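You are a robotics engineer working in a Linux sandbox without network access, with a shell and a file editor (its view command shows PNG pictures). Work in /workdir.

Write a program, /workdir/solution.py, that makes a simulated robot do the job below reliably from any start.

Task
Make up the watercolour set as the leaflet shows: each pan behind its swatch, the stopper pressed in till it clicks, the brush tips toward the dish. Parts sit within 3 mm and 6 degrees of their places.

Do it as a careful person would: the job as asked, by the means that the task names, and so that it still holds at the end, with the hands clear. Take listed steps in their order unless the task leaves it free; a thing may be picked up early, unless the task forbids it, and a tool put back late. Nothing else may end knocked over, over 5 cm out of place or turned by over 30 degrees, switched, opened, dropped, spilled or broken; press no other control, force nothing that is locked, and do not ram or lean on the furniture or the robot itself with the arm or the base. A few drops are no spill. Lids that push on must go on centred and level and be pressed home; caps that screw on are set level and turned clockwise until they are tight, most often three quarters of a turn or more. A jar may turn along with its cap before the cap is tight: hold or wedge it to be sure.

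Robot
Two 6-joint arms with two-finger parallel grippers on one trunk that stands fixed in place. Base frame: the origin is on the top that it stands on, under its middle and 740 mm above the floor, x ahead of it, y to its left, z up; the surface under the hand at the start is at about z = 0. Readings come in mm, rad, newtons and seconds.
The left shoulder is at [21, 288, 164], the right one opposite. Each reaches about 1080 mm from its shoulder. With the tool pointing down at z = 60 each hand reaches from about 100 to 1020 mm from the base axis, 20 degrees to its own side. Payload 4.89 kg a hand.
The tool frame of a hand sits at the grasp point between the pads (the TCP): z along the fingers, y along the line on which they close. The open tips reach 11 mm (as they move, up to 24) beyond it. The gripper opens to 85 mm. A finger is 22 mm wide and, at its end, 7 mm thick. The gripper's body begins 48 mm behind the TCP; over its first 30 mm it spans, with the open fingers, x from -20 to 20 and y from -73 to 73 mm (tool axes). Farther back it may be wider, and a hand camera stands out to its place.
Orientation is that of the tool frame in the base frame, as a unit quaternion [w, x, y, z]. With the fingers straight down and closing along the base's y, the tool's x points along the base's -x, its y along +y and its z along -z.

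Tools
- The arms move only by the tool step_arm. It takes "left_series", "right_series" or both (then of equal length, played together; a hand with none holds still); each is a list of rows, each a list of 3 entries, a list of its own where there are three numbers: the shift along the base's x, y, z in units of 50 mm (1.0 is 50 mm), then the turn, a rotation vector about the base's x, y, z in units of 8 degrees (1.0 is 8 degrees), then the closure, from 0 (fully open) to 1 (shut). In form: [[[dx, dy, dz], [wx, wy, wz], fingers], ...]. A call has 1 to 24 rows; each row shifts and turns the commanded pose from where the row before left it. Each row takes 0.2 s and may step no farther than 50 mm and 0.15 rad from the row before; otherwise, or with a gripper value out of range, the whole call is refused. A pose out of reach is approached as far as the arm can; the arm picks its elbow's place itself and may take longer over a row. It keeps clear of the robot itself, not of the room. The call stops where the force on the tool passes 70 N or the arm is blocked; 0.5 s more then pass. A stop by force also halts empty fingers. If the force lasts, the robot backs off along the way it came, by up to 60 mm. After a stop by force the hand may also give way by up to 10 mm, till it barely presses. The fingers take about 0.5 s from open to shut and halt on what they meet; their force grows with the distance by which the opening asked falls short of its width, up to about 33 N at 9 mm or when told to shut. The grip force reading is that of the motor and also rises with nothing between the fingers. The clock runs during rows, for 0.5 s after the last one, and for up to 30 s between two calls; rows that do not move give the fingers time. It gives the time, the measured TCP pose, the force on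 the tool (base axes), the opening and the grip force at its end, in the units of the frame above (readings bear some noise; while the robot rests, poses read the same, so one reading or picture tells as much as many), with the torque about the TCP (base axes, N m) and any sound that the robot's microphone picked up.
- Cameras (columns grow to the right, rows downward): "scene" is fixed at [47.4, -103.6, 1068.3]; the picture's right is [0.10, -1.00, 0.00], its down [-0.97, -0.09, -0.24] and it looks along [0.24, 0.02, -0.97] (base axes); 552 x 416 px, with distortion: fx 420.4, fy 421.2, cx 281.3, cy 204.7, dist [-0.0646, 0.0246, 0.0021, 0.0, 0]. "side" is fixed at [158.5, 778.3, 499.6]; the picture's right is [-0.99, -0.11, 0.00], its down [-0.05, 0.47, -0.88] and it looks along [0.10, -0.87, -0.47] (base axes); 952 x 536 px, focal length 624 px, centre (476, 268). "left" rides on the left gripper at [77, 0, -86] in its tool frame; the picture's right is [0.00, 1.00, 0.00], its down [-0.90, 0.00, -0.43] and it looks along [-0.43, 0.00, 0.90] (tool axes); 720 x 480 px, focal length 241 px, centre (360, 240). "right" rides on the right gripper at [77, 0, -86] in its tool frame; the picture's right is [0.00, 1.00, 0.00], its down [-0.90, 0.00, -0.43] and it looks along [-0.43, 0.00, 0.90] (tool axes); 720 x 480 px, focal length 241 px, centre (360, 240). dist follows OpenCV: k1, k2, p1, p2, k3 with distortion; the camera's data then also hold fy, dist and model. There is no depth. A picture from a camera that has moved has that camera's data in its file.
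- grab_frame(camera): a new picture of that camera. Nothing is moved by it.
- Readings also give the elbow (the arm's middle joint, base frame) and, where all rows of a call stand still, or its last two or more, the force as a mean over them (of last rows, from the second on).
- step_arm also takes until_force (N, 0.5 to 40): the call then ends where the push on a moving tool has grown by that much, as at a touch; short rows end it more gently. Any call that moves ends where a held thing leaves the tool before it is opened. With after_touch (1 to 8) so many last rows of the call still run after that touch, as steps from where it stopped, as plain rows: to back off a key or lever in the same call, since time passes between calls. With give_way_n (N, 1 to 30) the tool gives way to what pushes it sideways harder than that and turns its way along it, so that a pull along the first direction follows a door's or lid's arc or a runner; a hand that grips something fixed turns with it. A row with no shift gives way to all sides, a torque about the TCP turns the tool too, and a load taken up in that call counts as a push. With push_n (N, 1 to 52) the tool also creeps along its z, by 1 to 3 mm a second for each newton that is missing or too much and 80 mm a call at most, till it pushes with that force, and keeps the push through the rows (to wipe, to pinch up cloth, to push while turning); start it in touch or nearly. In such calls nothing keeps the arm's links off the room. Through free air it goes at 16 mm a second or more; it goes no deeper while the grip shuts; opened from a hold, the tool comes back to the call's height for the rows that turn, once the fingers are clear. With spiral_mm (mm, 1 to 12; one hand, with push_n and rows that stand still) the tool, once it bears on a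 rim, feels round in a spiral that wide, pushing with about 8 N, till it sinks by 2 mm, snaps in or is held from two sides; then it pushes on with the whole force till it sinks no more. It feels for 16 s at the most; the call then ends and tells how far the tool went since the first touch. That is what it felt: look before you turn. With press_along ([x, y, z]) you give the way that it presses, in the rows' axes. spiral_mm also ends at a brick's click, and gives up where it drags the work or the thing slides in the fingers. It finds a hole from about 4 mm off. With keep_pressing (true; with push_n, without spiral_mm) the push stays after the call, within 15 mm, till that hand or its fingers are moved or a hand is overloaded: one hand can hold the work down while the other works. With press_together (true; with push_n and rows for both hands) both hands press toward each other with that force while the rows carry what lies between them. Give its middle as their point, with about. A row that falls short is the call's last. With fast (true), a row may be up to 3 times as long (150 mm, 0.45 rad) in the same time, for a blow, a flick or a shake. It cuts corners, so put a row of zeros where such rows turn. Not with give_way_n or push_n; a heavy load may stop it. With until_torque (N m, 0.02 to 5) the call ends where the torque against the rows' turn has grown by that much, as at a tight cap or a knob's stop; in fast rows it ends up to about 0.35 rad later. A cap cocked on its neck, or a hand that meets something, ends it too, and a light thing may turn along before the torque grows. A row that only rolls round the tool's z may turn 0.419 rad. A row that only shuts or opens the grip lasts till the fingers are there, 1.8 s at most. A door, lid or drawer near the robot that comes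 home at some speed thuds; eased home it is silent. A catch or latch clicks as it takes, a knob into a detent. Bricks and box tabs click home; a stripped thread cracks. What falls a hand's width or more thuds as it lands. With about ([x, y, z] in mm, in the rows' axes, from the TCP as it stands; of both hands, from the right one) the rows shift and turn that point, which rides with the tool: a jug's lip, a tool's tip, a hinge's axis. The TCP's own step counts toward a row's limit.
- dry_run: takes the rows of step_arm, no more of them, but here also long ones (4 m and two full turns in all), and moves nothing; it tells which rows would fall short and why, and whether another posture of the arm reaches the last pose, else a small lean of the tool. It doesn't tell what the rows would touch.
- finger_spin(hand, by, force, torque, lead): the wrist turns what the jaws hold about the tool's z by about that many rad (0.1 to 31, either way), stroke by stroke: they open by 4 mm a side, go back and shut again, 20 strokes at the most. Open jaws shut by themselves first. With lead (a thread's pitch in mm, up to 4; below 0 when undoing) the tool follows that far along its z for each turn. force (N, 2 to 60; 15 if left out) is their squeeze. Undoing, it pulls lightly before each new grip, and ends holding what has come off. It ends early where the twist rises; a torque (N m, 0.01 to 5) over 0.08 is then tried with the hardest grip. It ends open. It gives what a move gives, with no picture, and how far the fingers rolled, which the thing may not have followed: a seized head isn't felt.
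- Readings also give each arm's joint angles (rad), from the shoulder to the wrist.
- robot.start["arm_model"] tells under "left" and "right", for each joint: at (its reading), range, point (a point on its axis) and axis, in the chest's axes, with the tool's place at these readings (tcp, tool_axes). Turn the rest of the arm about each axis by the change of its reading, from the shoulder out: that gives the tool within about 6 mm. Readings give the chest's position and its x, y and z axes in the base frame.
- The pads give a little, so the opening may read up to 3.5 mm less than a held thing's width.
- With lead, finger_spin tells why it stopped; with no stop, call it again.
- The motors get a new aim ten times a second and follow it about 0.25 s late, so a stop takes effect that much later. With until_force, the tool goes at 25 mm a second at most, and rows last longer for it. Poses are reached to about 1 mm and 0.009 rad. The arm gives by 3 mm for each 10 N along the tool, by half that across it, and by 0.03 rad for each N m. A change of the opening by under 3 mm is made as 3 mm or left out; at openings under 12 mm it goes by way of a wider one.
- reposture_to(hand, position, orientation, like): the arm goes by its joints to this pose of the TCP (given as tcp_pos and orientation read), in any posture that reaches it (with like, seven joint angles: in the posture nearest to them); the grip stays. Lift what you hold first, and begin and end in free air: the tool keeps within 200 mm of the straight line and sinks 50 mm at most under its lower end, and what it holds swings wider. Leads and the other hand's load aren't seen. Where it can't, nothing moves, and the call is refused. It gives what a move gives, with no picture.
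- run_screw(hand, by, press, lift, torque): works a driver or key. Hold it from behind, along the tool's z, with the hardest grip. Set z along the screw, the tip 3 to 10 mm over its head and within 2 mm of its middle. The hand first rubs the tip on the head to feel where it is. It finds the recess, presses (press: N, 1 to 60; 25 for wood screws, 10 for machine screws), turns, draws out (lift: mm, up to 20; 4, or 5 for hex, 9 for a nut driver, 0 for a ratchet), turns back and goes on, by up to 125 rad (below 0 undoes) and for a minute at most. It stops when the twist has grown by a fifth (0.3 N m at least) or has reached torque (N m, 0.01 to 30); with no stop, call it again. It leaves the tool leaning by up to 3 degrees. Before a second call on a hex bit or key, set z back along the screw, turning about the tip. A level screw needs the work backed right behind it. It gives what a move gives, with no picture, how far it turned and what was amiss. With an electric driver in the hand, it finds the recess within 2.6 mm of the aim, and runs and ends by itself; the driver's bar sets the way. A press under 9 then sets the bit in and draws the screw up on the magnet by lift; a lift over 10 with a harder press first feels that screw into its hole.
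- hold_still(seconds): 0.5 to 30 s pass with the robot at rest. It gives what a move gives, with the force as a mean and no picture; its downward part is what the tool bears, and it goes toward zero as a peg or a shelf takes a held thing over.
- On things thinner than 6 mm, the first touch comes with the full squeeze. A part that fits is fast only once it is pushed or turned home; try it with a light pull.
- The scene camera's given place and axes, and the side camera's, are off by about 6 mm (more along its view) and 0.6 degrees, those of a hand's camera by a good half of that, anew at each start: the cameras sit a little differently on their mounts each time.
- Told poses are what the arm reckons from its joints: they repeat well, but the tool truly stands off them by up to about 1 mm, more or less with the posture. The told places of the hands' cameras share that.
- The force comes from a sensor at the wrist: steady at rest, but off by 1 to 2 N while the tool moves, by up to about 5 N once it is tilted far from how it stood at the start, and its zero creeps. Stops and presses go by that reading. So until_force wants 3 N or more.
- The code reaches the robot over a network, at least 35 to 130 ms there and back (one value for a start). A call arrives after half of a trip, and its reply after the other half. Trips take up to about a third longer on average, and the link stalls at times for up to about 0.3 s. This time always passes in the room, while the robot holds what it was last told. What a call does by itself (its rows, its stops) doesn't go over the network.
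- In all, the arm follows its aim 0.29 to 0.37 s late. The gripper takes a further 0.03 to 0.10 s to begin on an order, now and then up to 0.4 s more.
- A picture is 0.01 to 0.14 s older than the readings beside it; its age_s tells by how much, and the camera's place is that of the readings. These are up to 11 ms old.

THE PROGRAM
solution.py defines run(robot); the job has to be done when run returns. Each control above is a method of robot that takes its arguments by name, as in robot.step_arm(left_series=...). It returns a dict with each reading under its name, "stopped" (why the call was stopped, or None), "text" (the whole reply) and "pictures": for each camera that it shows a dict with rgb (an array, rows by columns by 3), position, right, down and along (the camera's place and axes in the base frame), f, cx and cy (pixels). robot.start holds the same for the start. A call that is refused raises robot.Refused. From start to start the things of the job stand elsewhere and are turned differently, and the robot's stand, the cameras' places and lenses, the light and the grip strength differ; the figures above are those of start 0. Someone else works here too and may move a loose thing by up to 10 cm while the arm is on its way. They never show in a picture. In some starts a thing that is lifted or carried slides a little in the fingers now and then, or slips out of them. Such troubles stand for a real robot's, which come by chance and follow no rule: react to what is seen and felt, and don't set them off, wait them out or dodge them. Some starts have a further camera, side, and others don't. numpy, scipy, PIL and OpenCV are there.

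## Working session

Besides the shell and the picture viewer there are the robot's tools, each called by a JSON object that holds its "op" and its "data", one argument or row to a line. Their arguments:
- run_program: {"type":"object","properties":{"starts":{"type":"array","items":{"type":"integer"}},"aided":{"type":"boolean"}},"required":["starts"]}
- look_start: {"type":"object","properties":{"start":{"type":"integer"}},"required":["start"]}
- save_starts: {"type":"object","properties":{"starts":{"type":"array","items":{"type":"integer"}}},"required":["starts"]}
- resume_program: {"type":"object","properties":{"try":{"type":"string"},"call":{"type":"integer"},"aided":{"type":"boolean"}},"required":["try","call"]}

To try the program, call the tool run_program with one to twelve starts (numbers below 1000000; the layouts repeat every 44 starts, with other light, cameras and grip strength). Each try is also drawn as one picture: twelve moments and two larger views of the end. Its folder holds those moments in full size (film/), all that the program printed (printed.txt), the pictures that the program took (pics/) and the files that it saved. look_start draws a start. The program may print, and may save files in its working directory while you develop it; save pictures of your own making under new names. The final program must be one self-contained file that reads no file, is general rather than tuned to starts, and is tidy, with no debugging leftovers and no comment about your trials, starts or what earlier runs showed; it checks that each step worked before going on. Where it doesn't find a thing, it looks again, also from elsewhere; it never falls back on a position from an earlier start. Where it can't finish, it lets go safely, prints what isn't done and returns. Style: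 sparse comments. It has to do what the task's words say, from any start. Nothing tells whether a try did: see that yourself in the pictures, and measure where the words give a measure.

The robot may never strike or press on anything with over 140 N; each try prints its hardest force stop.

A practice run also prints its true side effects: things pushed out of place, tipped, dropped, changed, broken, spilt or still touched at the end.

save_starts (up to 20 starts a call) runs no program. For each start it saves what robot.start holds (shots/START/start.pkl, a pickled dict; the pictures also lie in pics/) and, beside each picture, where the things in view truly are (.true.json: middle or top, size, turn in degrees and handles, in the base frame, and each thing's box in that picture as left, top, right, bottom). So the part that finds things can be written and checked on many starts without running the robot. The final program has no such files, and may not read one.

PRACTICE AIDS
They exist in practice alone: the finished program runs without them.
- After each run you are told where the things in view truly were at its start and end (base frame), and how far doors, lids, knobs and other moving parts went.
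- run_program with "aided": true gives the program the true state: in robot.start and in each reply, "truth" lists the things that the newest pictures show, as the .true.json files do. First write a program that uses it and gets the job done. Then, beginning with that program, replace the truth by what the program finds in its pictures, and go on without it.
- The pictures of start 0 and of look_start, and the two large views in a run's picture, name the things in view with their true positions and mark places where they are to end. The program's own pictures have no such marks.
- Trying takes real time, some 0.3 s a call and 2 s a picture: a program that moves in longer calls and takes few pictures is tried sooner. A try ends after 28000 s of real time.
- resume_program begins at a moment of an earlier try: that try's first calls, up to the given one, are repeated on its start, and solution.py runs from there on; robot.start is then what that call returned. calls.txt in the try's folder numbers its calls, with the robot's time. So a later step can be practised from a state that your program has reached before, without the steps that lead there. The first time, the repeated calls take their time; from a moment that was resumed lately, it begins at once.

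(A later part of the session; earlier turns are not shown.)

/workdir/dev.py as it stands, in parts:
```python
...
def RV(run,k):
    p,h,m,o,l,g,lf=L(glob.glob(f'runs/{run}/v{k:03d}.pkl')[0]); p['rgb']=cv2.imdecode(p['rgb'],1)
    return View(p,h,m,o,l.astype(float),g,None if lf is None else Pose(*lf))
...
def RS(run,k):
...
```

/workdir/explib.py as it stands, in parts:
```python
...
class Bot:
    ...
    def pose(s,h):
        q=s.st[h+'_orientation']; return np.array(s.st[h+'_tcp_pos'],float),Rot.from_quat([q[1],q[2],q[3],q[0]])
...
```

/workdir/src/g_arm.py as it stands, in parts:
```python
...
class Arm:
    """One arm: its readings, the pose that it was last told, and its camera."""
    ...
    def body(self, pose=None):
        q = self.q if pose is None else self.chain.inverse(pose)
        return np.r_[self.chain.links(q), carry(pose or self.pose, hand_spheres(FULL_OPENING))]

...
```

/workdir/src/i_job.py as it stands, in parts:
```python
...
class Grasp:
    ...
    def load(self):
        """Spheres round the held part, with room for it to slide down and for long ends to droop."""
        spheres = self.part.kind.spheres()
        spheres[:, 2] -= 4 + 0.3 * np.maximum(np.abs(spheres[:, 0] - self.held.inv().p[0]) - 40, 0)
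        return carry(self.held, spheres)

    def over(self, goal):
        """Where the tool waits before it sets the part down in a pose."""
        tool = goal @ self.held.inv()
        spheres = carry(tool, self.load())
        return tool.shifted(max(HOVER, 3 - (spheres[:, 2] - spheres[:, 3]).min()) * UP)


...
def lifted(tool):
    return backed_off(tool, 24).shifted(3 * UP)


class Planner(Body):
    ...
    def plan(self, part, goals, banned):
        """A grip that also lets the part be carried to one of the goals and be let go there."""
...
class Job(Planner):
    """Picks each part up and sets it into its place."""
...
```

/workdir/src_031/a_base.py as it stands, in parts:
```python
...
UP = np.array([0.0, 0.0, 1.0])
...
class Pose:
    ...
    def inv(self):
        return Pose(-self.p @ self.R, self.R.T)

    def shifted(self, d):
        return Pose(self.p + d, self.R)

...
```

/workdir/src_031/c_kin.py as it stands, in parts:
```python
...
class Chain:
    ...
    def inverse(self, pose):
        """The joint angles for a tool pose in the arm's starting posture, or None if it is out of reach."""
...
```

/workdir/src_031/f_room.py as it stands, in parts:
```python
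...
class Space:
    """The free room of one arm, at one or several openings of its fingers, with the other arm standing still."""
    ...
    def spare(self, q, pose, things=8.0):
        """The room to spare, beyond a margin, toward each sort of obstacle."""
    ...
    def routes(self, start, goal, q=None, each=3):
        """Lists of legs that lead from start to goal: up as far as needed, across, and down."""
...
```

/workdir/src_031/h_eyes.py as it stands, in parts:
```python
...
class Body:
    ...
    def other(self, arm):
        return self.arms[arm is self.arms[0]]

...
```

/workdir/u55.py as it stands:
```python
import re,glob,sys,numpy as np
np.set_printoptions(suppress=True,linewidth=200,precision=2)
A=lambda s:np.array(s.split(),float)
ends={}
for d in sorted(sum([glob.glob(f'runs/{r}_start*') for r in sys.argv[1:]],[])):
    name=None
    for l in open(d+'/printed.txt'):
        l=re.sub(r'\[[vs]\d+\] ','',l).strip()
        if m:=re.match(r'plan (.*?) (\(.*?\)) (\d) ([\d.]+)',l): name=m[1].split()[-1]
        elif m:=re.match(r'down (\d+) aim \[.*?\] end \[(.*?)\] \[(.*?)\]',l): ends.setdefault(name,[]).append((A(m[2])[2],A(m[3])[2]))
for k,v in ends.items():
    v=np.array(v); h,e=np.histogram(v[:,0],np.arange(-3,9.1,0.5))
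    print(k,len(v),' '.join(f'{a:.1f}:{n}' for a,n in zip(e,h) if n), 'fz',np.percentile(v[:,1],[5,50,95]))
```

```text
                                                                                                                                                                                                                                                                                                                                                                                                                                                                                                                                                                                                                                                                                                                                                                                                                                                                                                                                                                                                                                                                                                                                                                                                                                                                                                                                                                                                                                                                                                                                                                                                                                                                                                                                                                                                                                                                                                                                                                                                                                                                                                                                                                                                                                                                                                                                                                       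                                                                                                                                                                                                                        
end

start 9014: the program ran to its end; ended at 640 s after 544 calls; force stops 0; side effects: none; picture: runs/032_start9014/film.png
truly, at the start (base frame, mm): yellow paint pan middle [304.0, 209.0, 8.0], turned -96.0 degrees; orange paint pan middle [163.0, 282.0, 8.0], turned -90.0 degrees; red paint pan middle [447.0, 239.0, 8.0], turned 122.0 degrees; pink paint pan middle [264.0, 449.0, 8.0], turned -31.0 degrees; purple paint pan middle [358.0, 227.0, 8.0], turned 46.0 degrees; blue paint pan middle [239.0, 270.0, 8.0], turned -99.0 degrees; teal paint pan middle [255.0, 376.0, 8.0], turned -87.0 degrees; green paint pan middle [353.0, 331.0, 8.0], turned -97.0 degrees; beige paint pan middle [156.0, 209.0, 8.0], turned -105.0 degrees; brown paint pan middle [272.0, 319.0, 8.0], turned -91.0 degrees; grey paint pan middle [100.0, 170.0, 8.0], turned -118.0 degrees; black paint pan middle [307.0, 248.0, 8.0], turned -87.0 degrees; mixing dish middle [90.0, -191.0, 9.0], turned 17.0 degrees; water pot middle [446.0, 121.0, 21.0], turned 123.0 degrees; brush rest middle [111.0, 65.0, 12.0], turned -122.0 degrees; small cane brush middle [393.0, -202.0, 24.0], turned -90.0 degrees
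truly, at the end (base frame, mm): yellow paint pan middle [368.0, 158.0, 20.0], turned -90.0 degrees; orange paint pan middle [369.0, 130.0, 20.0], turned -90.0 degrees; red paint pan middle [369.0, 104.0, 20.0], turned -90.0 degrees; pink paint pan middle [369.0, 77.0, 20.0], turned -91.0 degrees; purple paint pan middle [369.0, 50.0, 20.0], turned -90.0 degrees; blue paint pan middle [368.0, 23.0, 20.0], turned -90.0 degrees; teal paint pan middle [317.0, 158.0, 20.0], turned -89.0 degrees; green paint pan middle [317.0, 130.0, 20.0], turned -90.0 degrees; beige paint pan middle [317.0, 104.0, 20.0], turned -90.0 degrees; brown paint pan middle [317.0, 76.0, 20.0], turned -90.0 degrees; grey paint pan middle [316.0, 49.0, 20.0], turned -90.0 degrees; black paint pan middle [317.0, 23.0, 20.0], turned -90.0 degrees; mixing dish middle [265.0, -38.0, 21.0], turned -13.0 degrees; water pot middle [353.0, -39.0, 33.0], turned 96.0 degrees; brush rest middle [252.0, 76.0, 24.0], turned -90.0 degrees; small cane brush middle [267.0, 85.0, 36.0], turned -90.0 degrees
                                                                                                                                                                                                                                                                                                                                                                                                                                                                                                                                                                                                                                                                                                                                                                                                                                                                                                                                                                                                                                                                                                                                                                                                                                                                                                                                                                       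                                                                                                                                                                                                                                                                                                                                                                                                                                                                                                                                                                                                                                                                                                                                                                                                                                                                                                                                                                                                                                                                                                                                                                                                                        
end

start 9015: the program ran to its end; ended at 637 s after 499 calls; force stops 0; side effects: none; picture: runs/032_start9015/film.png
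truly, at the start (base frame, mm): yellow paint pan middle [246.0, 186.0, 8.0], turned -94.0 degrees; orange paint pan middle [371.0, 164.0, 8.0], turned -104.0 degrees; red paint pan middle [496.0, 237.0, 8.0], turned -80.0 degrees; pink paint pan middle [239.0, 356.0, 8.0], turned -92.0 degrees; purple paint pan middle [487.0, 163.0, 8.0], turned -70.0 degrees; blue paint pan middle [345.0, 347.0, 8.0], turned -48.0 degrees; teal paint pan middle [337.0, 283.0, 8.0], turned -88.0 degrees; green paint pan middle [503.0, 119.0, 8.0], turned -72.0 degrees; beige paint pan middle [171.0, 153.0, 8.0], turned -126.0 degrees; brown paint pan middle [556.0, 300.0, 8.0], turned 60.0 degrees; grey paint pan middle [164.0, 78.0, 8.0], turned -9.0 degrees; black paint pan middle [229.0, 121.0, 8.0], turned -89.0 degrees; mixing dish middle [339.0, -219.0, 9.0], turned -111.0 degrees; water pot middle [209.0, -175.0, 21.0], turned 167.0 degrees; brush rest middle [496.0, -75.0, 12.0], turned -57.0 degrees; small cane brush middle [443.0, -252.0, 24.0], turned -90.0 degrees
truly, at the end (base frame, mm): yellow paint pan middle [419.0, 108.0, 20.0], turned 90.0 degrees; orange paint pan middle [419.0, 81.0, 20.0], turned 90.0 degrees; red paint pan middle [419.0, 54.0, 20.0], turned 90.0 degrees; pink paint pan middle [419.0, 27.0, 20.0], turned -90.0 degrees; purple paint pan middle [419.0, 0.0, 20.0], turned -90.0 degrees; blue paint pan middle [419.0, -27.0, 20.0], turned -90.0 degrees; teal paint pan middle [367.0, 108.0, 20.0], turned 90.0 degrees; green paint pan middle [367.0, 81.0, 20.0], turned 90.0 degrees; beige paint pan middle [367.0, 54.0, 20.0], turned 90.0 degrees; brown paint pan middle [367.0, 27.0, 20.0], turned 90.0 degrees; grey paint pan middle [367.0,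 0.0, 20.0], turned -90.0 degrees; black paint pan middle [367.0, -27.0, 20.0], turned -90.0 degrees; mixing dish middle [316.0, -88.0, 21.0], turned 128.0 degrees; water pot middle [403.0, -88.0, 33.0], turned -159.0 degrees; brush rest middle [302.0, 88.0, 24.0], turned 90.0 degrees; small cane brush middle [317.0, 35.0, 36.0], turned -90.0 degrees
                                                                                                                                                                                                                                                                                                                                                                                                                                                                                                                                                                                                                                                                                                                                                                                                                                                                                                                                                                                                                                                                                                                                                                                                                                                                                                                                                                                                                                                                                                                                                                                                                                                                                                                                                                                                                                                                                                                                                                                                                                                                                                                               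                                                                                                                                                                                                                                                                                                                                                                                                                                                                
end

start 9016: the program ran to its end; ended at 3308 s after 1615 calls; force stops 0; side effects: none; picture: runs/032_start9016/film.png
truly, at the start (base frame, mm): yellow paint pan middle [353.0, 194.0, 8.0], turned -91.0 degrees; orange paint pan middle [232.0, 232.0, 8.0], turned -62.0 degrees; red paint pan middle [407.0, 290.0, 8.0], turned -97.0 degrees; pink paint pan middle [398.0, 381.0, 8.0], turned -103.0 degrees; purple paint pan middle [409.0, 180.0, 8.0], turned -99.0 degrees; blue paint pan middle [182.0, 238.0, 8.0], turned -81.0 degrees; teal paint pan middle [357.0, 293.0, 8.0], turned -76.0 degrees; green paint pan middle [403.0, 242.0, 8.0], turned -28.0 degrees; beige paint pan middle [178.0, 286.0, 8.0], turned -93.0 degrees; brown paint pan middle [461.0, 344.0, 8.0], turned -94.0 degrees; grey paint pan middle [214.0, 91.0, 8.0], turned 102.0 degrees; black paint pan middle [302.0, 208.0, 8.0], turned -87.0 degrees; mixing dish middle [172.0, -235.0, 9.0], turned -121.0 degrees; water pot middle [363.0, -244.0, 21.0], turned 133.0 degrees; brush rest middle [176.0, -94.0, 12.0], turned -120.0 degrees; small cane brush middle [443.0, -252.0, 24.0], turned -90.0 degrees
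truly, at the end (base frame, mm): yellow paint pan middle [419.0, 108.0, 20.0], turned -90.0 degrees; orange paint pan middle [419.0, 81.0, 20.0], turned 90.0 degrees; red paint pan middle [419.0, 54.0, 20.0], turned -90.0 degrees; pink paint pan middle [419.0, 27.0, 20.0], turned -90.0 degrees; purple paint pan middle [419.0, 0.0, 20.0], turned -90.0 degrees; blue paint pan middle [419.0, -27.0, 20.0], turned -90.0 degrees; teal paint pan middle [367.0, 108.0, 20.0], turned 90.0 degrees; green paint pan middle [367.0, 81.0, 20.0], turned 90.0 degrees; beige paint pan middle [367.0, 54.0, 20.0], turned -90.0 degrees; brown paint pan middle [367.0, 27.0, 20.0], turned -90.0 degrees; grey paint pan middle [367.0, 0.0, 20.0], turned 90.0 degrees; black paint pan middle [367.0, -27.0, 20.0], turned -90.0 degrees; mixing dish middle [176.0, -235.0, 9.0], turned -121.0 degrees; water pot middle [402.0, -88.0, 33.0], turned 70.0 degrees; brush rest middle [176.0, -94.0, 12.0], turned -120.0 degrees; small cane brush middle [443.0, -252.0, 24.0], turned -90.0 degrees
                                                                                                                                                                                                                                                                                                                                                                                                                                                                                                                                                                                                                                                                                                                                                                                                                                                                                                                                                                                                                                                                                                                                                                                                                                                                                                                                                                          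                                                                                                                                                                                                                                                                                                                                                                                                                                                                                                                                                                                                                                                                                                                                                                                                                                                                                                                                                                                                                                                                                                                                                                                                                     
end

start 9017: the program ran to its end; ended at 716 s after 578 calls; force stops 0; side effects: none; picture: runs/032_start9017/film.png
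truly, at the start (base frame, mm): yellow paint pan middle [171.0, 126.0, 8.0], turned -69.0 degrees; orange paint pan middle [165.0, 238.0, 8.0], turned -115.0 degrees; red paint pan middle [354.0, 339.0, 8.0], turned -91.0 degrees; pink paint pan middle [282.0, 432.0, 8.0], turned -83.0 degrees; purple paint pan middle [383.0, 209.0, 8.0], turned -72.0 degrees; blue paint pan middle [221.0, 275.0, 8.0], turned 95.0 degrees; teal paint pan middle [181.0, 194.0, 8.0], turned -82.0 degrees; green paint pan middle [299.0, 228.0, 8.0], turned -79.0 degrees; beige paint pan middle [291.0, 323.0, 8.0], turned -80.0 degrees; brown paint pan middle [332.0, 384.0, 8.0], turned -97.0 degrees; grey paint pan middle [245.0, 219.0, 8.0], turned -102.0 degrees; black paint pan middle [320.0, 274.0, 8.0], turned -92.0 degrees; mixing dish middle [300.0, -188.0, 9.0], turned 10.0 degrees; water pot middle [164.0, 46.0, 21.0], turned 96.0 degrees; brush rest middle [164.0, -204.0, 12.0], turned -179.0 degrees; small cane brush middle [393.0, -202.0, 24.0], turned -90.0 degrees
truly, at the end (base frame, mm): yellow paint pan middle [369.0, 158.0, 20.0], turned 89.0 degrees; orange paint pan middle [369.0, 131.0, 20.0], turned -90.0 degrees; red paint pan middle [369.0, 104.0, 20.0], turned -90.0 degrees; pink paint pan middle [369.0, 77.0, 20.0], turned -90.0 degrees; purple paint pan middle [369.0, 50.0, 20.0], turned -90.0 degrees; blue paint pan middle [369.0, 23.0, 20.0], turned 90.0 degrees; teal paint pan middle [318.0, 158.0, 20.0], turned 91.0 degrees; green paint pan middle [317.0, 131.0, 20.0], turned 90.0 degrees; beige paint pan middle [317.0, 104.0, 20.0], turned -90.0 degrees; brown paint pan middle [317.0, 77.0, 20.0], turned -90.0 degrees; grey paint pan middle [317.0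, 50.0, 20.0], turned -90.0 degrees; black paint pan middle [317.0, 23.0, 20.0], turned -91.0 degrees; mixing dish middle [265.0, -38.0, 21.0], turned -49.0 degrees; water pot middle [353.0, -38.0, 33.0], turned 68.0 degrees; brush rest middle [252.0, 138.0, 24.0], turned 90.0 degrees; small cane brush middle [268.0, 85.0, 36.0], turned -90.0 degrees
                                                                                                                                                                                                                                                                                                                                                                                                                                                                                                                                                                                                                                                                                                                                                                                                                                                                                                                                                                                                                                                                                                                                                                                                                                                                                                                                                                                                                                                                                                                                                                                                                                                                                                                                                                                                                                                                                                                                                                                                                                                                                                                               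                                                                                                                                                                                                                                                                                                                                                                                                                                                                
end

start 9018: the program ran to its end; ended at 715 s after 559 calls; force stops 0; side effects: none; picture: runs/032_start9018/film.png
truly, at the start (base frame, mm): yellow paint pan middle [346.0, 178.0, 8.0], turned -89.0 degrees; orange paint pan middle [177.0, 149.0, 8.0], turned -90.0 degrees; red paint pan middle [514.0, 249.0, 8.0], turned -106.0 degrees; pink paint pan middle [347.0, 353.0, 8.0], turned 53.0 degrees; purple paint pan middle [487.0, 130.0, 8.0], turned -112.0 degrees; blue paint pan middle [180.0, 209.0, 8.0], turned -78.0 degrees; teal paint pan middle [463.0, 178.0, 8.0], turned -115.0 degrees; green paint pan middle [450.0, 228.0, 8.0], turned -125.0 degrees; beige paint pan middle [372.0, 275.0, 8.0], turned -59.0 degrees; brown paint pan middle [408.0, 374.0, 8.0], turned 103.0 degrees; grey paint pan middle [245.0, 169.0, 8.0], turned -87.0 degrees; black paint pan middle [248.0, 254.0, 8.0], turned -121.0 degrees; mixing dish middle [254.0, -318.0, 9.0], turned -81.0 degrees; water pot middle [500.0, -68.0, 21.0], turned -8.0 degrees; brush rest middle [149.0, -18.0, 12.0], turned 145.0 degrees; small cane brush middle [443.0, -252.0, 24.0], turned -90.0 degrees
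truly, at the end (base frame, mm): yellow paint pan middle [419.0, 108.0, 20.0], turned -90.0 degrees; orange paint pan middle [419.0, 81.0, 20.0], turned 90.0 degrees; red paint pan middle [419.0, 54.0, 20.0], turned -90.0 degrees; pink paint pan middle [419.0, 27.0, 20.0], turned 90.0 degrees; purple paint pan middle [419.0, 0.0, 20.0], turned 90.0 degrees; blue paint pan middle [419.0, -27.0, 20.0], turned 91.0 degrees; teal paint pan middle [367.0, 108.0, 20.0], turned -90.0 degrees; green paint pan middle [367.0, 81.0, 20.0], turned -91.0 degrees; beige paint pan middle [367.0, 54.0, 20.0], turned 91.0 degrees; brown paint pan middle [367.0, 27.0, 20.0], turned 90.0 degrees; grey paint pan middle [367.0, 0.0, 20.0], turned -90.0 degrees; black paint pan middle [367.0, -27.0, 20.0], turned 90.0 degrees; mixing dish middle [315.0, -88.0, 21.0], turned -141.0 degrees; water pot middle [403.0, -87.0, 33.0], turned -39.0 degrees; brush rest middle [302.0, 26.0, 24.0], turned -90.0 degrees; small cane brush middle [288.0, 35.0, 36.0], turned -90.0 degrees
                                                                                                                                                                                                                                                                                                                                                                                                                                                                                                                                                                                                                                                                                                                                                                                                                                                                                                                                                                                                                                                                                                                                                                                                                                                                                                                                                                                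                                                                                                                                                                                                                                                                                                                                                                                                                                                                                                                                                                                                                                                                                                                                                                                                                                                                                                                                                                                                                                                                                                                                                                                                               
end

start 9019: the program ran to its end; ended at 633 s after 531 calls; force stops 0; side effects: none; picture: runs/032_start9019/film.png
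truly, at the start (base frame, mm): yellow paint pan middle [230.0, 113.0, 8.0], turned -93.0 degrees; orange paint pan middle [359.0, 190.0, 8.0], turned -96.0 degrees; red paint pan middle [507.0, 264.0, 8.0], turned -98.0 degrees; pink paint pan middle [257.0, 231.0, 8.0], turned -87.0 degrees; purple paint pan middle [489.0, 97.0, 8.0], turned -66.0 degrees; blue paint pan middle [158.0, 247.0, 8.0], turned 49.0 degrees; teal paint pan middle [433.0, 296.0, 8.0], turned -91.0 degrees; green paint pan middle [377.0, 278.0, 8.0], turned -179.0 degrees; beige paint pan middle [298.0, 303.0, 8.0], turned -112.0 degrees; brown paint pan middle [475.0, 198.0, 8.0], turned -65.0 degrees; grey paint pan middle [177.0, 106.0, 8.0], turned -110.0 degrees; black paint pan middle [307.0, 240.0, 8.0], turned -123.0 degrees; mixing dish middle [201.0, -212.0, 9.0], turned -109.0 degrees; water pot middle [79.0, -167.0, 21.0], turned -63.0 degrees; brush rest middle [585.0, -277.0, 12.0], turned -79.0 degrees; small cane brush middle [443.0, -252.0, 24.0], turned -90.0 degrees
truly, at the end (base frame, mm): yellow paint pan middle [419.0, 108.0, 20.0], turned -90.0 degrees; orange paint pan middle [419.0, 81.0, 20.0], turned 90.0 degrees; red paint pan middle [419.0, 54.0, 20.0], turned -90.0 degrees; pink paint pan middle [419.0, 27.0, 20.0], turned -90.0 degrees; purple paint pan middle [419.0, 0.0, 20.0], turned -90.0 degrees; blue paint pan middle [419.0, -27.0, 20.0], turned -90.0 degrees; teal paint pan middle [367.0, 108.0, 20.0], turned -90.0 degrees; green paint pan middle [367.0, 81.0, 20.0], turned -90.0 degrees; beige paint pan middle [367.0, 54.0, 20.0], turned -90.0 degrees; brown paint pan middle [367.0, 27.0, 20.0], turned -90.0 degrees; grey paint pan middle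 [367.0, 0.0, 20.0], turned -90.0 degrees; black paint pan middle [367.0, -27.0, 20.0], turned 90.0 degrees; mixing dish middle [315.0, -88.0, 21.0], turned 101.0 degrees; water pot middle [403.0, -87.0, 33.0], turned -37.0 degrees; brush rest middle [302.0, 88.0, 24.0], turned 90.0 degrees; small cane brush middle [317.0, 34.0, 36.0], turned -90.0 degrees
                                                                                                                                                                                                                                                                                                                                                                                                                                                                                                                                                                                                                                                                                                                                                                                                                                                                                                                                                                                                                                                                                                                                                                                                                                                                                                                                                                                                                                                                                                                                                                                                                                                                                                                                                                                                                                                                                                                                                                                                                                                                                                                         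                                                                                                                                                                                                                                                                                                                                                                                                                                                                      
end

start 9020: the program ran to its end; ended at 845 s after 731 calls; force stops 0; side effects: none; picture: runs/032_start9020/film.png
truly, at the start (base frame, mm): yellow paint pan middle [303.0, 108.0, 8.0], turned -90.0 degrees; orange paint pan middle [125.0, 102.0, 8.0], turned -122.0 degrees; red paint pan middle [378.0, 218.0, 8.0], turned -89.0 degrees; pink paint pan middle [309.0, 329.0, 8.0], turned -88.0 degrees; purple paint pan middle [343.0, 125.0, 8.0], turned -180.0 degrees; blue paint pan middle [358.0, 334.0, 8.0], turned -121.0 degrees; teal paint pan middle [243.0, 168.0, 8.0], turned -89.0 degrees; green paint pan middle [371.0, 169.0, 8.0], turned -94.0 degrees; beige paint pan middle [177.0, 176.0, 8.0], turned -57.0 degrees; brown paint pan middle [246.0, 262.0, 8.0], turned -127.0 degrees; grey paint pan middle [110.0, 35.0, 8.0], turned -86.0 degrees; black paint pan middle [226.0, 114.0, 8.0], turned -68.0 degrees; mixing dish middle [237.0, -353.0, 9.0], turned -178.0 degrees; water pot middle [250.0, -462.0, 21.0], turned 8.0 degrees; brush rest middle [260.0, -231.0, 12.0], turned -28.0 degrees; small cane brush middle [393.0, -302.0, 24.0], turned -90.0 degrees
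truly, at the end (base frame, mm): yellow paint pan middle [368.0, 61.0, 20.0], turned -89.0 degrees; orange paint pan middle [368.0, 34.0, 20.0], turned 91.0 degrees; red paint pan middle [368.0, 7.0, 20.0], turned 90.0 degrees; pink paint pan middle [369.0, -20.0, 20.0], turned -90.0 degrees; purple paint pan middle [369.0, -47.0, 20.0], turned 90.0 degrees; blue paint pan middle [369.0, -74.0, 20.0], turned 90.0 degrees; teal paint pan middle [316.0, 61.0, 20.0], turned 90.0 degrees; green paint pan middle [316.0, 34.0, 20.0], turned 91.0 degrees; beige paint pan middle [316.0, 7.0, 20.0], turned 91.0 degrees; brown paint pan middle [316.0, -20.0, 20.0], turned -90.0 degrees; grey paint pan middle [317.0, -47.0, 20.0], turned -90.0 degrees; black paint pan middle [317.0, -74.0, 20.0], turned -90.0 degrees; mixing dish middle [265.0, -135.0, 21.0], turned 154.0 degrees; water pot middle [353.0, -135.0, 33.0], turned 39.0 degrees; brush rest middle [251.0, 40.0, 24.0], turned -89.0 degrees; small cane brush middle [267.0, -13.0, 36.0], turned -90.0 degrees
                                                                                                                                                                                                                                                                                                                                                                                                                                                                                                                                                                                                                                                                                                                                                                                                                                                                                                                                                                                                                                                                                                                                                                                                                                                                                                                                                                             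                                                                                                                                                                                                                                                                                                                                                                                                                                                                                                                                                                                                                                                                                                                                                                                                                                                                                                                                                                                                                                                                                                                                                                                                                  
end
```

```bash
cd /workdir; N=45 python st.py 032; python u55.py 032
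```

```text
== 032_start8107 retries 4/19
    v12 (left,180,0p0) yellow pan: the fingers rode up on the yellow pan
    v77 stopper hand 0.8 slid [-0.8 -0.3  0.6] [-3.  5.  0.]
    v98 (right,180,0p0) The set is made up.
== 032_start9006 retries 4/19
    v18 orange pan hand 1.0 slid [ 0.  -0.  -2.2] [0. 0. 0.]
    v25 red pan down 3
    v26 red pan down 4
    v28 (left,180,0p0) pink pan: the fingers missed the pink pan
    v33 pink pan hand 0.86 slid [ 0.  -0.1 -2.1] [ 0. -0.  0.]
    v34 pink pan hand 0.94 slid [ 0.  -0.1 -2. ] [ 0. -0.  0.]
    v68 black pan hand 1.0 slid [-0.  -0.  -1.4] [0. 0. 0.]
    v84 left rest hand 1.0 slid [-0.1  0.  -2.1] [ 0. -0.  0.]
    v85 left rest hand 1.0 slid [-0.1  0.  -2.1] [ 0. -0.  0.]
    v86 left rest hand 1.0 slid [-0.1  0.  -2.1] [ 0. -0.  0.]
    v100 (right,180,0p0) The set is made up.
== 032_start9011 retries 5/19
    v98 (left,0,0p0) The set is made up.
== 032_start9012 retries 2/19
    v24 pink pan pre 0.0 [0. 0.]
    v24 (right,0,0p1) pink pan: the pink pan is not where it was
    v93 (left,0,0p0) The set is made up.
== 032_start9013 retries 4/19
    v93 (right,180,0p0) The set is made up.
== 032_start9014 retries 4/19
    v36 (left,180,-12p0) blue pan: the fingers missed the blue pan
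    v96 (right,180,0p0) The set is made up.
== 032_start9015 retries 1/19
    v89 (right,180,0p0) The set is made up.
== 032_start9016 retries 5/13
    v72 (right,195,12p0) dish: there is no free way for the right hand
    v72 (right,195,12p0) One view left out: there is no free way for the right hand
    v72 (right,195,12p0) One view left out: there is no free way for the right hand
    v72 (right,195,12p0) One view left out: there is no free way for the right hand
    v72 (right,195,12p0) One view left out: there is no free way for the right hand
    v72 (right,195,12p0) One view left out: there is no free way for the right hand
    v72 (right,195,12p0) One view left out: there is no free way for the right hand
    v72 (right,195,12p0) dish: the right arm cannot get out of the way
    v72 (right,195,12p0) One view left out: there is no free way for the right hand
    v72 (right,195,12p0) One view left out: there is no free way for the right hand
    v72 (right,195,12p0) One view left out: there is no free way for the right hand
    v72 (right,195,12p0) One view left out: there is no free way for the right hand
    v72 (right,195,12p0) One view left out: there is no free way for the right hand
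    v72 (right,195,12p0) One view left out: there is no free way for the right hand
    v72 (right,195,12p0) dish: the right arm cannot get out of the way
    v72 (right,195,12p0) One view left out: there is no free way for the right hand
    v72 (right,195,12p0) One view left out: there is no free way for the right hand
    v72 (right,195,12p0) One view left out: there is no free way for the right hand
    v72 (right,195,12p0) One view left out: there is no free way for the right hand
    v72 (right,195,12p0) One view left out: there is no free way for the right hand
    v72 (right,195,12p0) One view left out: there is no free way for the right hand
    v72 (right,195,12p0) dish: the right arm cannot get out of the way
    v72 (right,195,12p0) One view left out: there is no free way for the right hand
    v72 (right,195,12p0) One view left out: there is no free way for the right hand
    v72 (right,195,12p0) One view left out: there is no free way for the right hand
    v72 (right,195,12p0) One view left out: there is no free way for the right hand
    v72 (right,195,12p0) One view left out: there is no free way for the right hand
    v72 (right,195,12p0) One view left out: there is no free way for the right hand
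    v72 (right,195,12p0) dish: the right arm cannot get out of the way
    v72 (right,195,12p0) One view left out: there is no free way for the right hand
    v72 (right,195,12p0) One view left out: there is no free way for the right hand
    v72 (right,195,12p0) One view left out: there is no free way for the right hand
    v72 (right,195,12p0) One view left out: there is no free way for the right hand
    v72 (right,195,12p0) One view left out: there is no free way for the right hand
    v72 (right,195,12p0) One view left out: there is no free way for the right hand
    v72 (right,195,12p0) dish: the right arm cannot get out of the way
    v72 (right,195,12p0) One view left out: there is no free way for the right hand
    v72 (right,195,12p0) One view left out: there is no free way for the right hand
    v72 (right,195,12p0) One view left out: there is no free way for the right hand
    v72 (right,195,12p0) One view left out: there is no free way for the right hand
    v72 (right,195,12p0) One view left out: there is no free way for the right hand
    v72 (right,195,12p0) One view left out: there is no free way for the right hand
    v72 (right,195,12p0) dish: the right arm cannot get out of the way
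    v72 (right,195,12p0) One view left out: there is no free way for the right hand
    v72 (right,195,12p0) One view left out: there is no free way for the right hand
== 032_start9017 retries 2/19
    v17 yellow pan down 3
    v19 orange pan pre 0.0 [0. 0.]
    v19 (left,180,-12p0) orange pan: the orange pan is not where it was
    v36 pink pan pre 1.0 [2.6 0.4]
    v100 (right,180,0p0) The set is made up.
== 032_start9018 retries 5/19
    v12 yellow pan pre 1.0 [-2.9 -0.8]
    v14 yellow pan tray 1.0 [-3.2 -0.  -0.3]
    v18 orange pan tray 1.0 [ 3.1  0.2 -0.1]
    v33 blue pan pre 0.0 [0. 0.]
    v33 (left,180,-12p0) blue pan: the blue pan is not where it was
    v36 blue pan pre 1.0 [-2.6 -0.3]
    v36 (right,0,0p1) blue pan: the fingers rode up on the blue pan
    v77 dish pre 1.0 [ 2.4 -1.4]
    v87 left rest tray 0.92 [-2.1 -2.3 -0.2]
    v93 back brush pre 0.96 [-3.4  0.5]
    v95 back brush tray 0.96 [-1.   2.4 -0.1]
    v97 front brush pre 0.98 [-3.   0.2]
    v102 (right,180,0p0) The set is made up.
== 032_start9019 retries 3/19
    v71 (right,15,0p0) stopper: the fingers rode up on the stopper
    v95 (right,180,0p0) The set is made up.
== 032_start9020 retries 7/19
    v20 orange pan hand 1.0 slid [-0.   0.  -1.5] [ 0.  0. -0.]
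    v21 orange pan hand 1.0 slid [-0.   0.  -1.5] [-0.  0. -0.]
    v22 orange pan hand 1.0 slid [-0.   0.  -1.5] [-0.  0. -0.]
    v23 orange pan hand 1.0 slid [-0.   0.  -1.5] [ 0.  0. -0.]
    v23 orange pan down 3
    v58 beige pan down 3
    v59 beige pan down 4
    v60 beige pan down 5
    v61 beige pan down 6
    v62 beige pan down 7
    v63 beige pan down 8
    v64 beige pan down 9
    v68 brown pan hand 1.0 slid [ 0.  -0.  -2.4] [-0. -0.  0.]
    v91 STOP 570.2 [ 286.5 -119.7   88.1] stopped in row 11 (right hand): the held thing left the tool; the commanded pose is now the measured one
    v91 (right,-90,0p0) left rest: stopped in row 11 (right hand): the held thing left the tool; the commanded pose is now the measured one
    v94 (right,-90,0p0) fallen left rest [24. 62. 14.] [ 312.78 -140.14   18.  ] 11.22 0.0 0.85 [ 0.5  -0.02]
    v95 left rest pre 0.47 [-1.  -0.2]
    v95 (right,180,34p0) left rest: the left rest is not where it was
    v98 (right,180,34p0) fallen left rest [24. 62. 14.] [ 312.7  -140.43   18.  ] 11.08 0.0 0.8 [0.45 0.04]
    v99 left rest pre 0.45 [-2.   0.9]
    v99 (left,180,34p0) left rest: the left rest is not where it was
    v102 (left,180,34p0) fallen left rest [24. 62. 14.] [ 313.66 -139.03   18.  ] 11.4 0.0 0.8 [0.42 0.02]
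    v103 left rest pre 0.43 [-1.  0.]
    v103 (left,180,40p0) left rest: the left rest is not where it was
    v106 (left,180,40p0) fallen left rest [24. 62. 14.] [ 313.51 -138.94   18.  ] 11.31 0.0 0.77 [0.41 0.04]
    v107 (right,0,0p0) left rest: the fingers rode up on the left rest
    v110 (right,0,0p0) fallen left rest [24. 62. 14.] [ 313.44 -139.73   18.  ] 11.29 0.0 0.86 [ 0.45 -0.02]
    v135 (right,180,0p0) The set is made up.
pan 208 -1.0:13 -0.5:56 0.0:58 0.5:16 1.0:1 3.5:6 4.0:20 4.5:26 5.0:11 5.5:1 fz [-0.4  1.   6.3]
pot 12 -1.0:1 -0.5:8 0.0:3 fz [0.59 3.   6.46]
dish 11 -0.5:4 0.0:5 0.5:2 fz [0.05 1.6  6.5 ]
stopper 11 1.0:7 1.5:3 2.0:1 fz [1.1 1.8 3. ]
rest 31 -1.0:2 -0.5:11 0.0:8 0.5:1 4.0:2 4.5:3 5.0:4 fz [-0.8   1.2   5.35]
brush 22 -1.5:2 -1.0:7 -0.5:9 0.0:4 fz [0.52 5.05 6.29]
```

```bash
cd /workdir && grep -n -A14 "plan dish" runs/032_start9016/printed.txt | cut -c1-220; grep -v "One view\|cannot get out" runs/032_start9016/printed.txt | tail -n 8 | cut -c1-200; grep -c dry_run runs/032_start9016/calls.txt; sed -n '415,445p' runs/032_start9016/calls.txt; grep -h "^grip" runs/032_start*/printed.txt | sed 's/.*rose //' | sort -n | awk '{a[int($1*5+100)]++} END{for(k in a) print (k-100)/5, a[k]}' | sort -n; grep -B2 -h "rode up" runs/032_start*/printed.txt | cut -c1-200
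```

```text
158:[s13] plan dish ('right', 195, 12) 0 61.0 454.4 True
159-[v71] pre dish 0.99 99 [-0.28 -0.56  0.  ]
160-grip 47.3 [-0.2  0.   0. ] at [-0.23  0.27 -0.21] rose -0.1
161-[v72] held 0.91 [ 2.47  0.5  30.47] bias [ 0.03 -0.01 -0.06] [ 0.03 -0.23  0.  ]
162-dish: there is no free way for the right hand
163-One view left out: there is no free way for the right hand
164-One view left out: there is no free way for the right hand
165-One view left out: there is no free way for the right hand
166-One view left out: there is no free way for the right hand
167-One view left out: there is no free way for the right hand
168-One view left out: there is no free way for the right hand
169-dish: the right arm cannot get out of the way
170-One view left out: there is no free way for the right hand
171-One view left out: there is no free way for the right hand
172-One view left out: there is no free way for the right hand
The brown pan is not seen in its place
The grey pan is not seen in its place
The black pan is not seen in its place
The pot is not seen in its place
Not done: yellow pan, orange pan, red pan, pink pan, purple pan, blue pan, teal pan, green pan, beige pan, brown pan, grey pan, black pan, pot, dish, stopper, left rest, right rest, back brush, front 

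                                                                                                                                                                                                        
end
581
415 521.6 s step_arm
416 524.8 s step_arm
417 525.0 s dry_run
418 528.0 s step_arm
419 528.5 s dry_run
420 531.8 s step_arm
421 532.0 s dry_run
422 537.6 s step_arm
423 540.7 s step_arm
424 542.0 s dry_run
425 544.9 s step_arm
426 545.1 s dry_run
427 548.6 s step_arm
428 548.8 s dry_run
429 554.4 s step_arm
430 557.5 s step_arm
431 557.7 s dry_run
432 560.7 s step_arm
433 561.1 s dry_run
434 564.5 s step_arm
435 564.7 s dry_run
436 570.3 s step_arm
437 573.4 s step_arm
438 574.5 s dry_run
439 577.5 s step_arm
440 577.7 s dry_run
441 581.0 s step_arm
442 581.2 s dry_run
443 586.8 s step_arm
444 590.0 s step_arm
445 590.2 s dry_run
-1 1
-0.8 1
-0.6 1
-0.4 1
-0.2 14
0 181
0.2 24
0.4 4
0.6 3
1 3
1.4 1
[v12] pre yellow pan 1.0 50 [-0.11  0.17 -0.  ]
grip 29.6 [-1.1  0.4  5.3] at [ 0.83 -0.18  1.64] rose 1.4
yellow pan: the fingers rode up on the yellow pan
--
[v36] pre blue pan 1.0 50 [-2.57 -0.28  0.  ]
grip 31.1 [ 0.5 -1.2 -0.2] at [-0.2  -0.32  0.47] rose 1.1
blue pan: the fingers rode up on the blue pan
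--
[v71] pre stopper 1.0 48 [ 0.3   0.04 -0.  ]
grip 40.7 [-0.4  0.6  1.4] at [ 0.09 -0.18  0.39] rose 1.0
stopper: the fingers rode up on the stopper
--
[v107] pre left rest 0.82 124 [ 0.07 -0.74 -0.  ]
grip 62.0 [-0.6  0.4  0.2] at [-0.1  -0.01  0.16] rose 1.0
left rest: the fingers rode up on the left rest
```

```bash
cd /workdir && sed -n '385,415p' runs/032_start9016/calls.txt | tr '\n' ';'; cat > u59.py <<'EOF'
from rp import *
Arm.can_follow=lambda s,l:True
Job.use=lambda s,a,p=0:None
J=RS('032_start9016',13); r=J.room; part=[p for p in r.parts if p.name=='dish'][0]
g=J.plan(part,[r.tray@part.place],set()); print(g.key, part.pose.p, g.goal.p)
arm=g.arm; v=RV('032_start9016',72); tool=v.tool; print(tool.p,(part.pose@g.held.inv()).p)
for name,t in (('planned',part.pose@g.held.inv()),('real',tool)):
    st=lifted(t); q=arm.chain.inverse(st)
    sp=Space(r,arm,J.other(arm).body(J.other(arm).parks[0]),47.3,[part],g.load())
    goal=g.over(g.goal); qg=arm.chain.inverse(goal)
    print(name,'q',q,'qg',qg); print(' spare',sp.spare(q,st),sp.spare(qg,goal))
    for dz in (0,10,20,40,60,100,150,200,300):
        p=st.shifted(dz*UP); qq=arm.chain.inverse(p); print('  ',dz,p.p,None if qq is None else (qq,sp.spare(qq,p)))
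    t0=time.time(); R=list(itertools.islice(sp.routes(st,goal),3)); print(len(R),time.time()-t0)
    for legs in R: print('   ',[(len(l),l[-1].p.round()) for l in legs])
print(arm.chain.range.T)
EOF
python u59.py
```

```text
385 464.5 s step_arm;386 465.7 s step_arm;387 465.8 s grab_frame;388 466.8 s step_arm;389 468.6 s step_arm;390 469.5 s step_arm;391 471.1 s step_arm;392 471.2 s grab_frame;393 472.6 s step_arm;394 473.8 s step_arm;395 476.9 s step_arm;396 478.4 s step_arm;397 480.2 s step_arm;398 480.6 s dry_run;399 484.0 s step_arm;400 484.2 s dry_run;401 489.8 s step_arm;402 493.0 s step_arm;403 493.2 s dry_run;404 496.1 s step_arm;405 496.3 s dry_run;406 499.7 s step_arm;407 499.9 s dry_run;408 505.4 s step_arm;409 508.6 s step_arm;410 509.4 s dry_run;411 512.3 s step_arm;412 512.5 s dry_run;413 515.9 s step_arm;414 516.1 s dry_run;415 521.6 s step_arm;('right', 195, 12) [ 171.97 -234.21    0.  ] [315.49 -87.3   12.  ]
[ 175.12 -233.82   30.31] [ 175.43 -233.69   30.33]
planned q [ 0.31 -0.48  2.67  1.98  1.54 -2.99] qg [ 0.55  0.14  2.19  2.13  1.51 -2.86]
 spare [ 33.16 422.63 180.2  385.34  61.05 265.09  14.48] [ 86.1  286.32 200.43 287.57 204.56 125.01  -2.  ]
   0 [ 180.36 -232.93   56.8 ] (array([ 0.31, -0.48,  2.67,  1.98,  1.54, -2.99]), array([ 33.16, 422.63, 180.2 , 385.34,  61.05, 265.09,  14.48]))
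   10 [ 180.36 -232.93   66.8 ] (array([ 0.31, -0.51,  2.65,  1.93,  1.54, -2.99]), array([ 29.97, 422.63, 180.62, 384.68,  68.09, 270.23,  24.48]))
   20 [ 180.36 -232.93   76.8 ] (array([ 0.31, -0.54,  2.63,  1.89,  1.54, -2.99]), array([ 27.16, 422.63, 181.5 , 384.23,  75.3 , 275.37,  34.48]))
   40 [ 180.36 -232.93   96.8 ] (array([ 0.31, -0.58,  2.59,  1.8 ,  1.54, -2.99]), array([ 22.52, 422.63, 184.62, 383.95,  77.69, 285.66,  54.48]))
   60 [ 180.36 -232.93  116.8 ] (array([ 0.31, -0.61,  2.54,  1.72,  1.54, -2.99]), array([ 18.97, 422.63, 187.3 , 384.51,  78.05, 295.94,  70.13]))
   100 [ 180.36 -232.93  156.8 ] (array([ 0.31, -0.66,  2.45,  1.59,  1.54, -2.99]), array([ 14.16, 422.63, 187.31, 387.87,  73.01, 316.51, 104.84]))
   150 [ 180.36 -232.93  206.8 ] (array([ 0.31, -0.68,  2.33,  1.44,  1.54, -2.99]), array([ 11.81, 422.63, 187.29, 393.59,  71.03, 342.22, 151.69]))
   200 [ 180.36 -232.93  256.8 ] (array([ 0.31, -0.68,  2.2 ,  1.31,  1.54, -2.99]), array([ 11.64, 422.63, 187.29, 404.33,  82.91, 367.94, 199.99]))
   300 [ 180.36 -232.93  356.8 ] (array([ 0.31, -0.64,  1.93,  1.08,  1.54, -2.99]), array([ 16.12, 422.63, 187.3 , 413.37, 141.85, 419.38, 298.21]))
3 0.043120384216308594
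    [(1, array([ 180., -233.,   86.])), (5, array([319., -86.,  86.])), (1, array([319., -86.,  58.]))]
    [(1, array([ 180., -233.,   86.])), (5, array([319., -86.,  98.])), (1, array([319., -86.,  58.]))]
    [(1, array([ 180., -233.,   98.])), (5, array([319., -86.,  86.])), (1, array([319., -86.,  58.]))]
real q [ 0.31 -0.48  2.67  1.98  1.54 -2.99] qg [ 0.55  0.14  2.19  2.13  1.51 -2.86]
 spare [ 33.51 422.7  180.26 385.52  61.11 265.04  14.4 ] [ 86.1  286.32 200.43 287.57 204.56 125.01  -2.  ]
   0 [ 180.11 -233.08   56.77] (array([ 0.31, -0.48,  2.67,  1.98,  1.54, -2.99]), array([ 33.51, 422.7 , 180.26, 385.52,  61.11, 265.04,  14.4 ]))
   10 [ 180.11 -233.08   66.77] (array([ 0.31, -0.51,  2.65,  1.93,  1.54, -2.99]), array([ 30.34, 422.7 , 180.68, 384.86,  68.15, 270.18,  24.4 ]))
   20 [ 180.11 -233.08   76.77] (array([ 0.31, -0.54,  2.63,  1.88,  1.54, -2.99]), array([ 27.55, 422.7 , 181.56, 384.41,  75.37, 275.32,  34.4 ]))
   40 [ 180.11 -233.08   96.77] (array([ 0.31, -0.58,  2.59,  1.8 ,  1.54, -2.99]), array([ 22.95, 422.7 , 184.68, 384.13,  77.31, 285.61,  54.4 ]))
   60 [ 180.11 -233.08  116.77] (array([ 0.31, -0.61,  2.54,  1.72,  1.54, -2.99]), array([ 19.43, 422.7 , 187.25, 384.69,  77.69, 295.89,  70.16]))
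   100 [ 180.11 -233.08  156.77] (array([ 0.31, -0.66,  2.45,  1.58,  1.54, -2.99]), array([ 14.65, 422.7 , 187.26, 388.01,  72.41, 316.46, 104.84]))
   150 [ 180.11 -233.08  206.77] (array([ 0.3 , -0.68,  2.33,  1.44,  1.54, -2.99]), array([ 12.32, 422.7 , 187.24, 393.74,  70.39, 342.17, 151.66]))
   200 [ 180.11 -233.08  256.77] (array([ 0.31, -0.68,  2.2 ,  1.31,  1.54, -2.99]), array([ 12.15, 422.7 , 187.24, 404.47,  82.33, 367.88, 199.95]))
   300 [ 180.11 -233.08  356.77] (array([ 0.31, -0.64,  1.93,  1.08,  1.54, -2.99]), array([ 16.61, 422.7 , 187.25, 413.26, 141.43, 419.33, 298.16]))
3 0.04598641395568848
    [(1, array([ 180., -233.,   86.])), (5, array([319., -86.,  86.])), (1, array([319., -86.,  58.]))]
    [(1, array([ 180., -233.,   86.])), (5, array([319., -86.,  98.])), (1, array([319., -86.,  58.]))]
    [(1, array([ 180., -233.,   98.])), (5, array([319., -86.,  86.])), (1, array([319., -86.,  58.]))]
[[-2.97 -1.66  0.03 -1.15 -2.97 -3.05]
 [ 2.97  1.95  2.86  4.76  2.97  3.05]]
```

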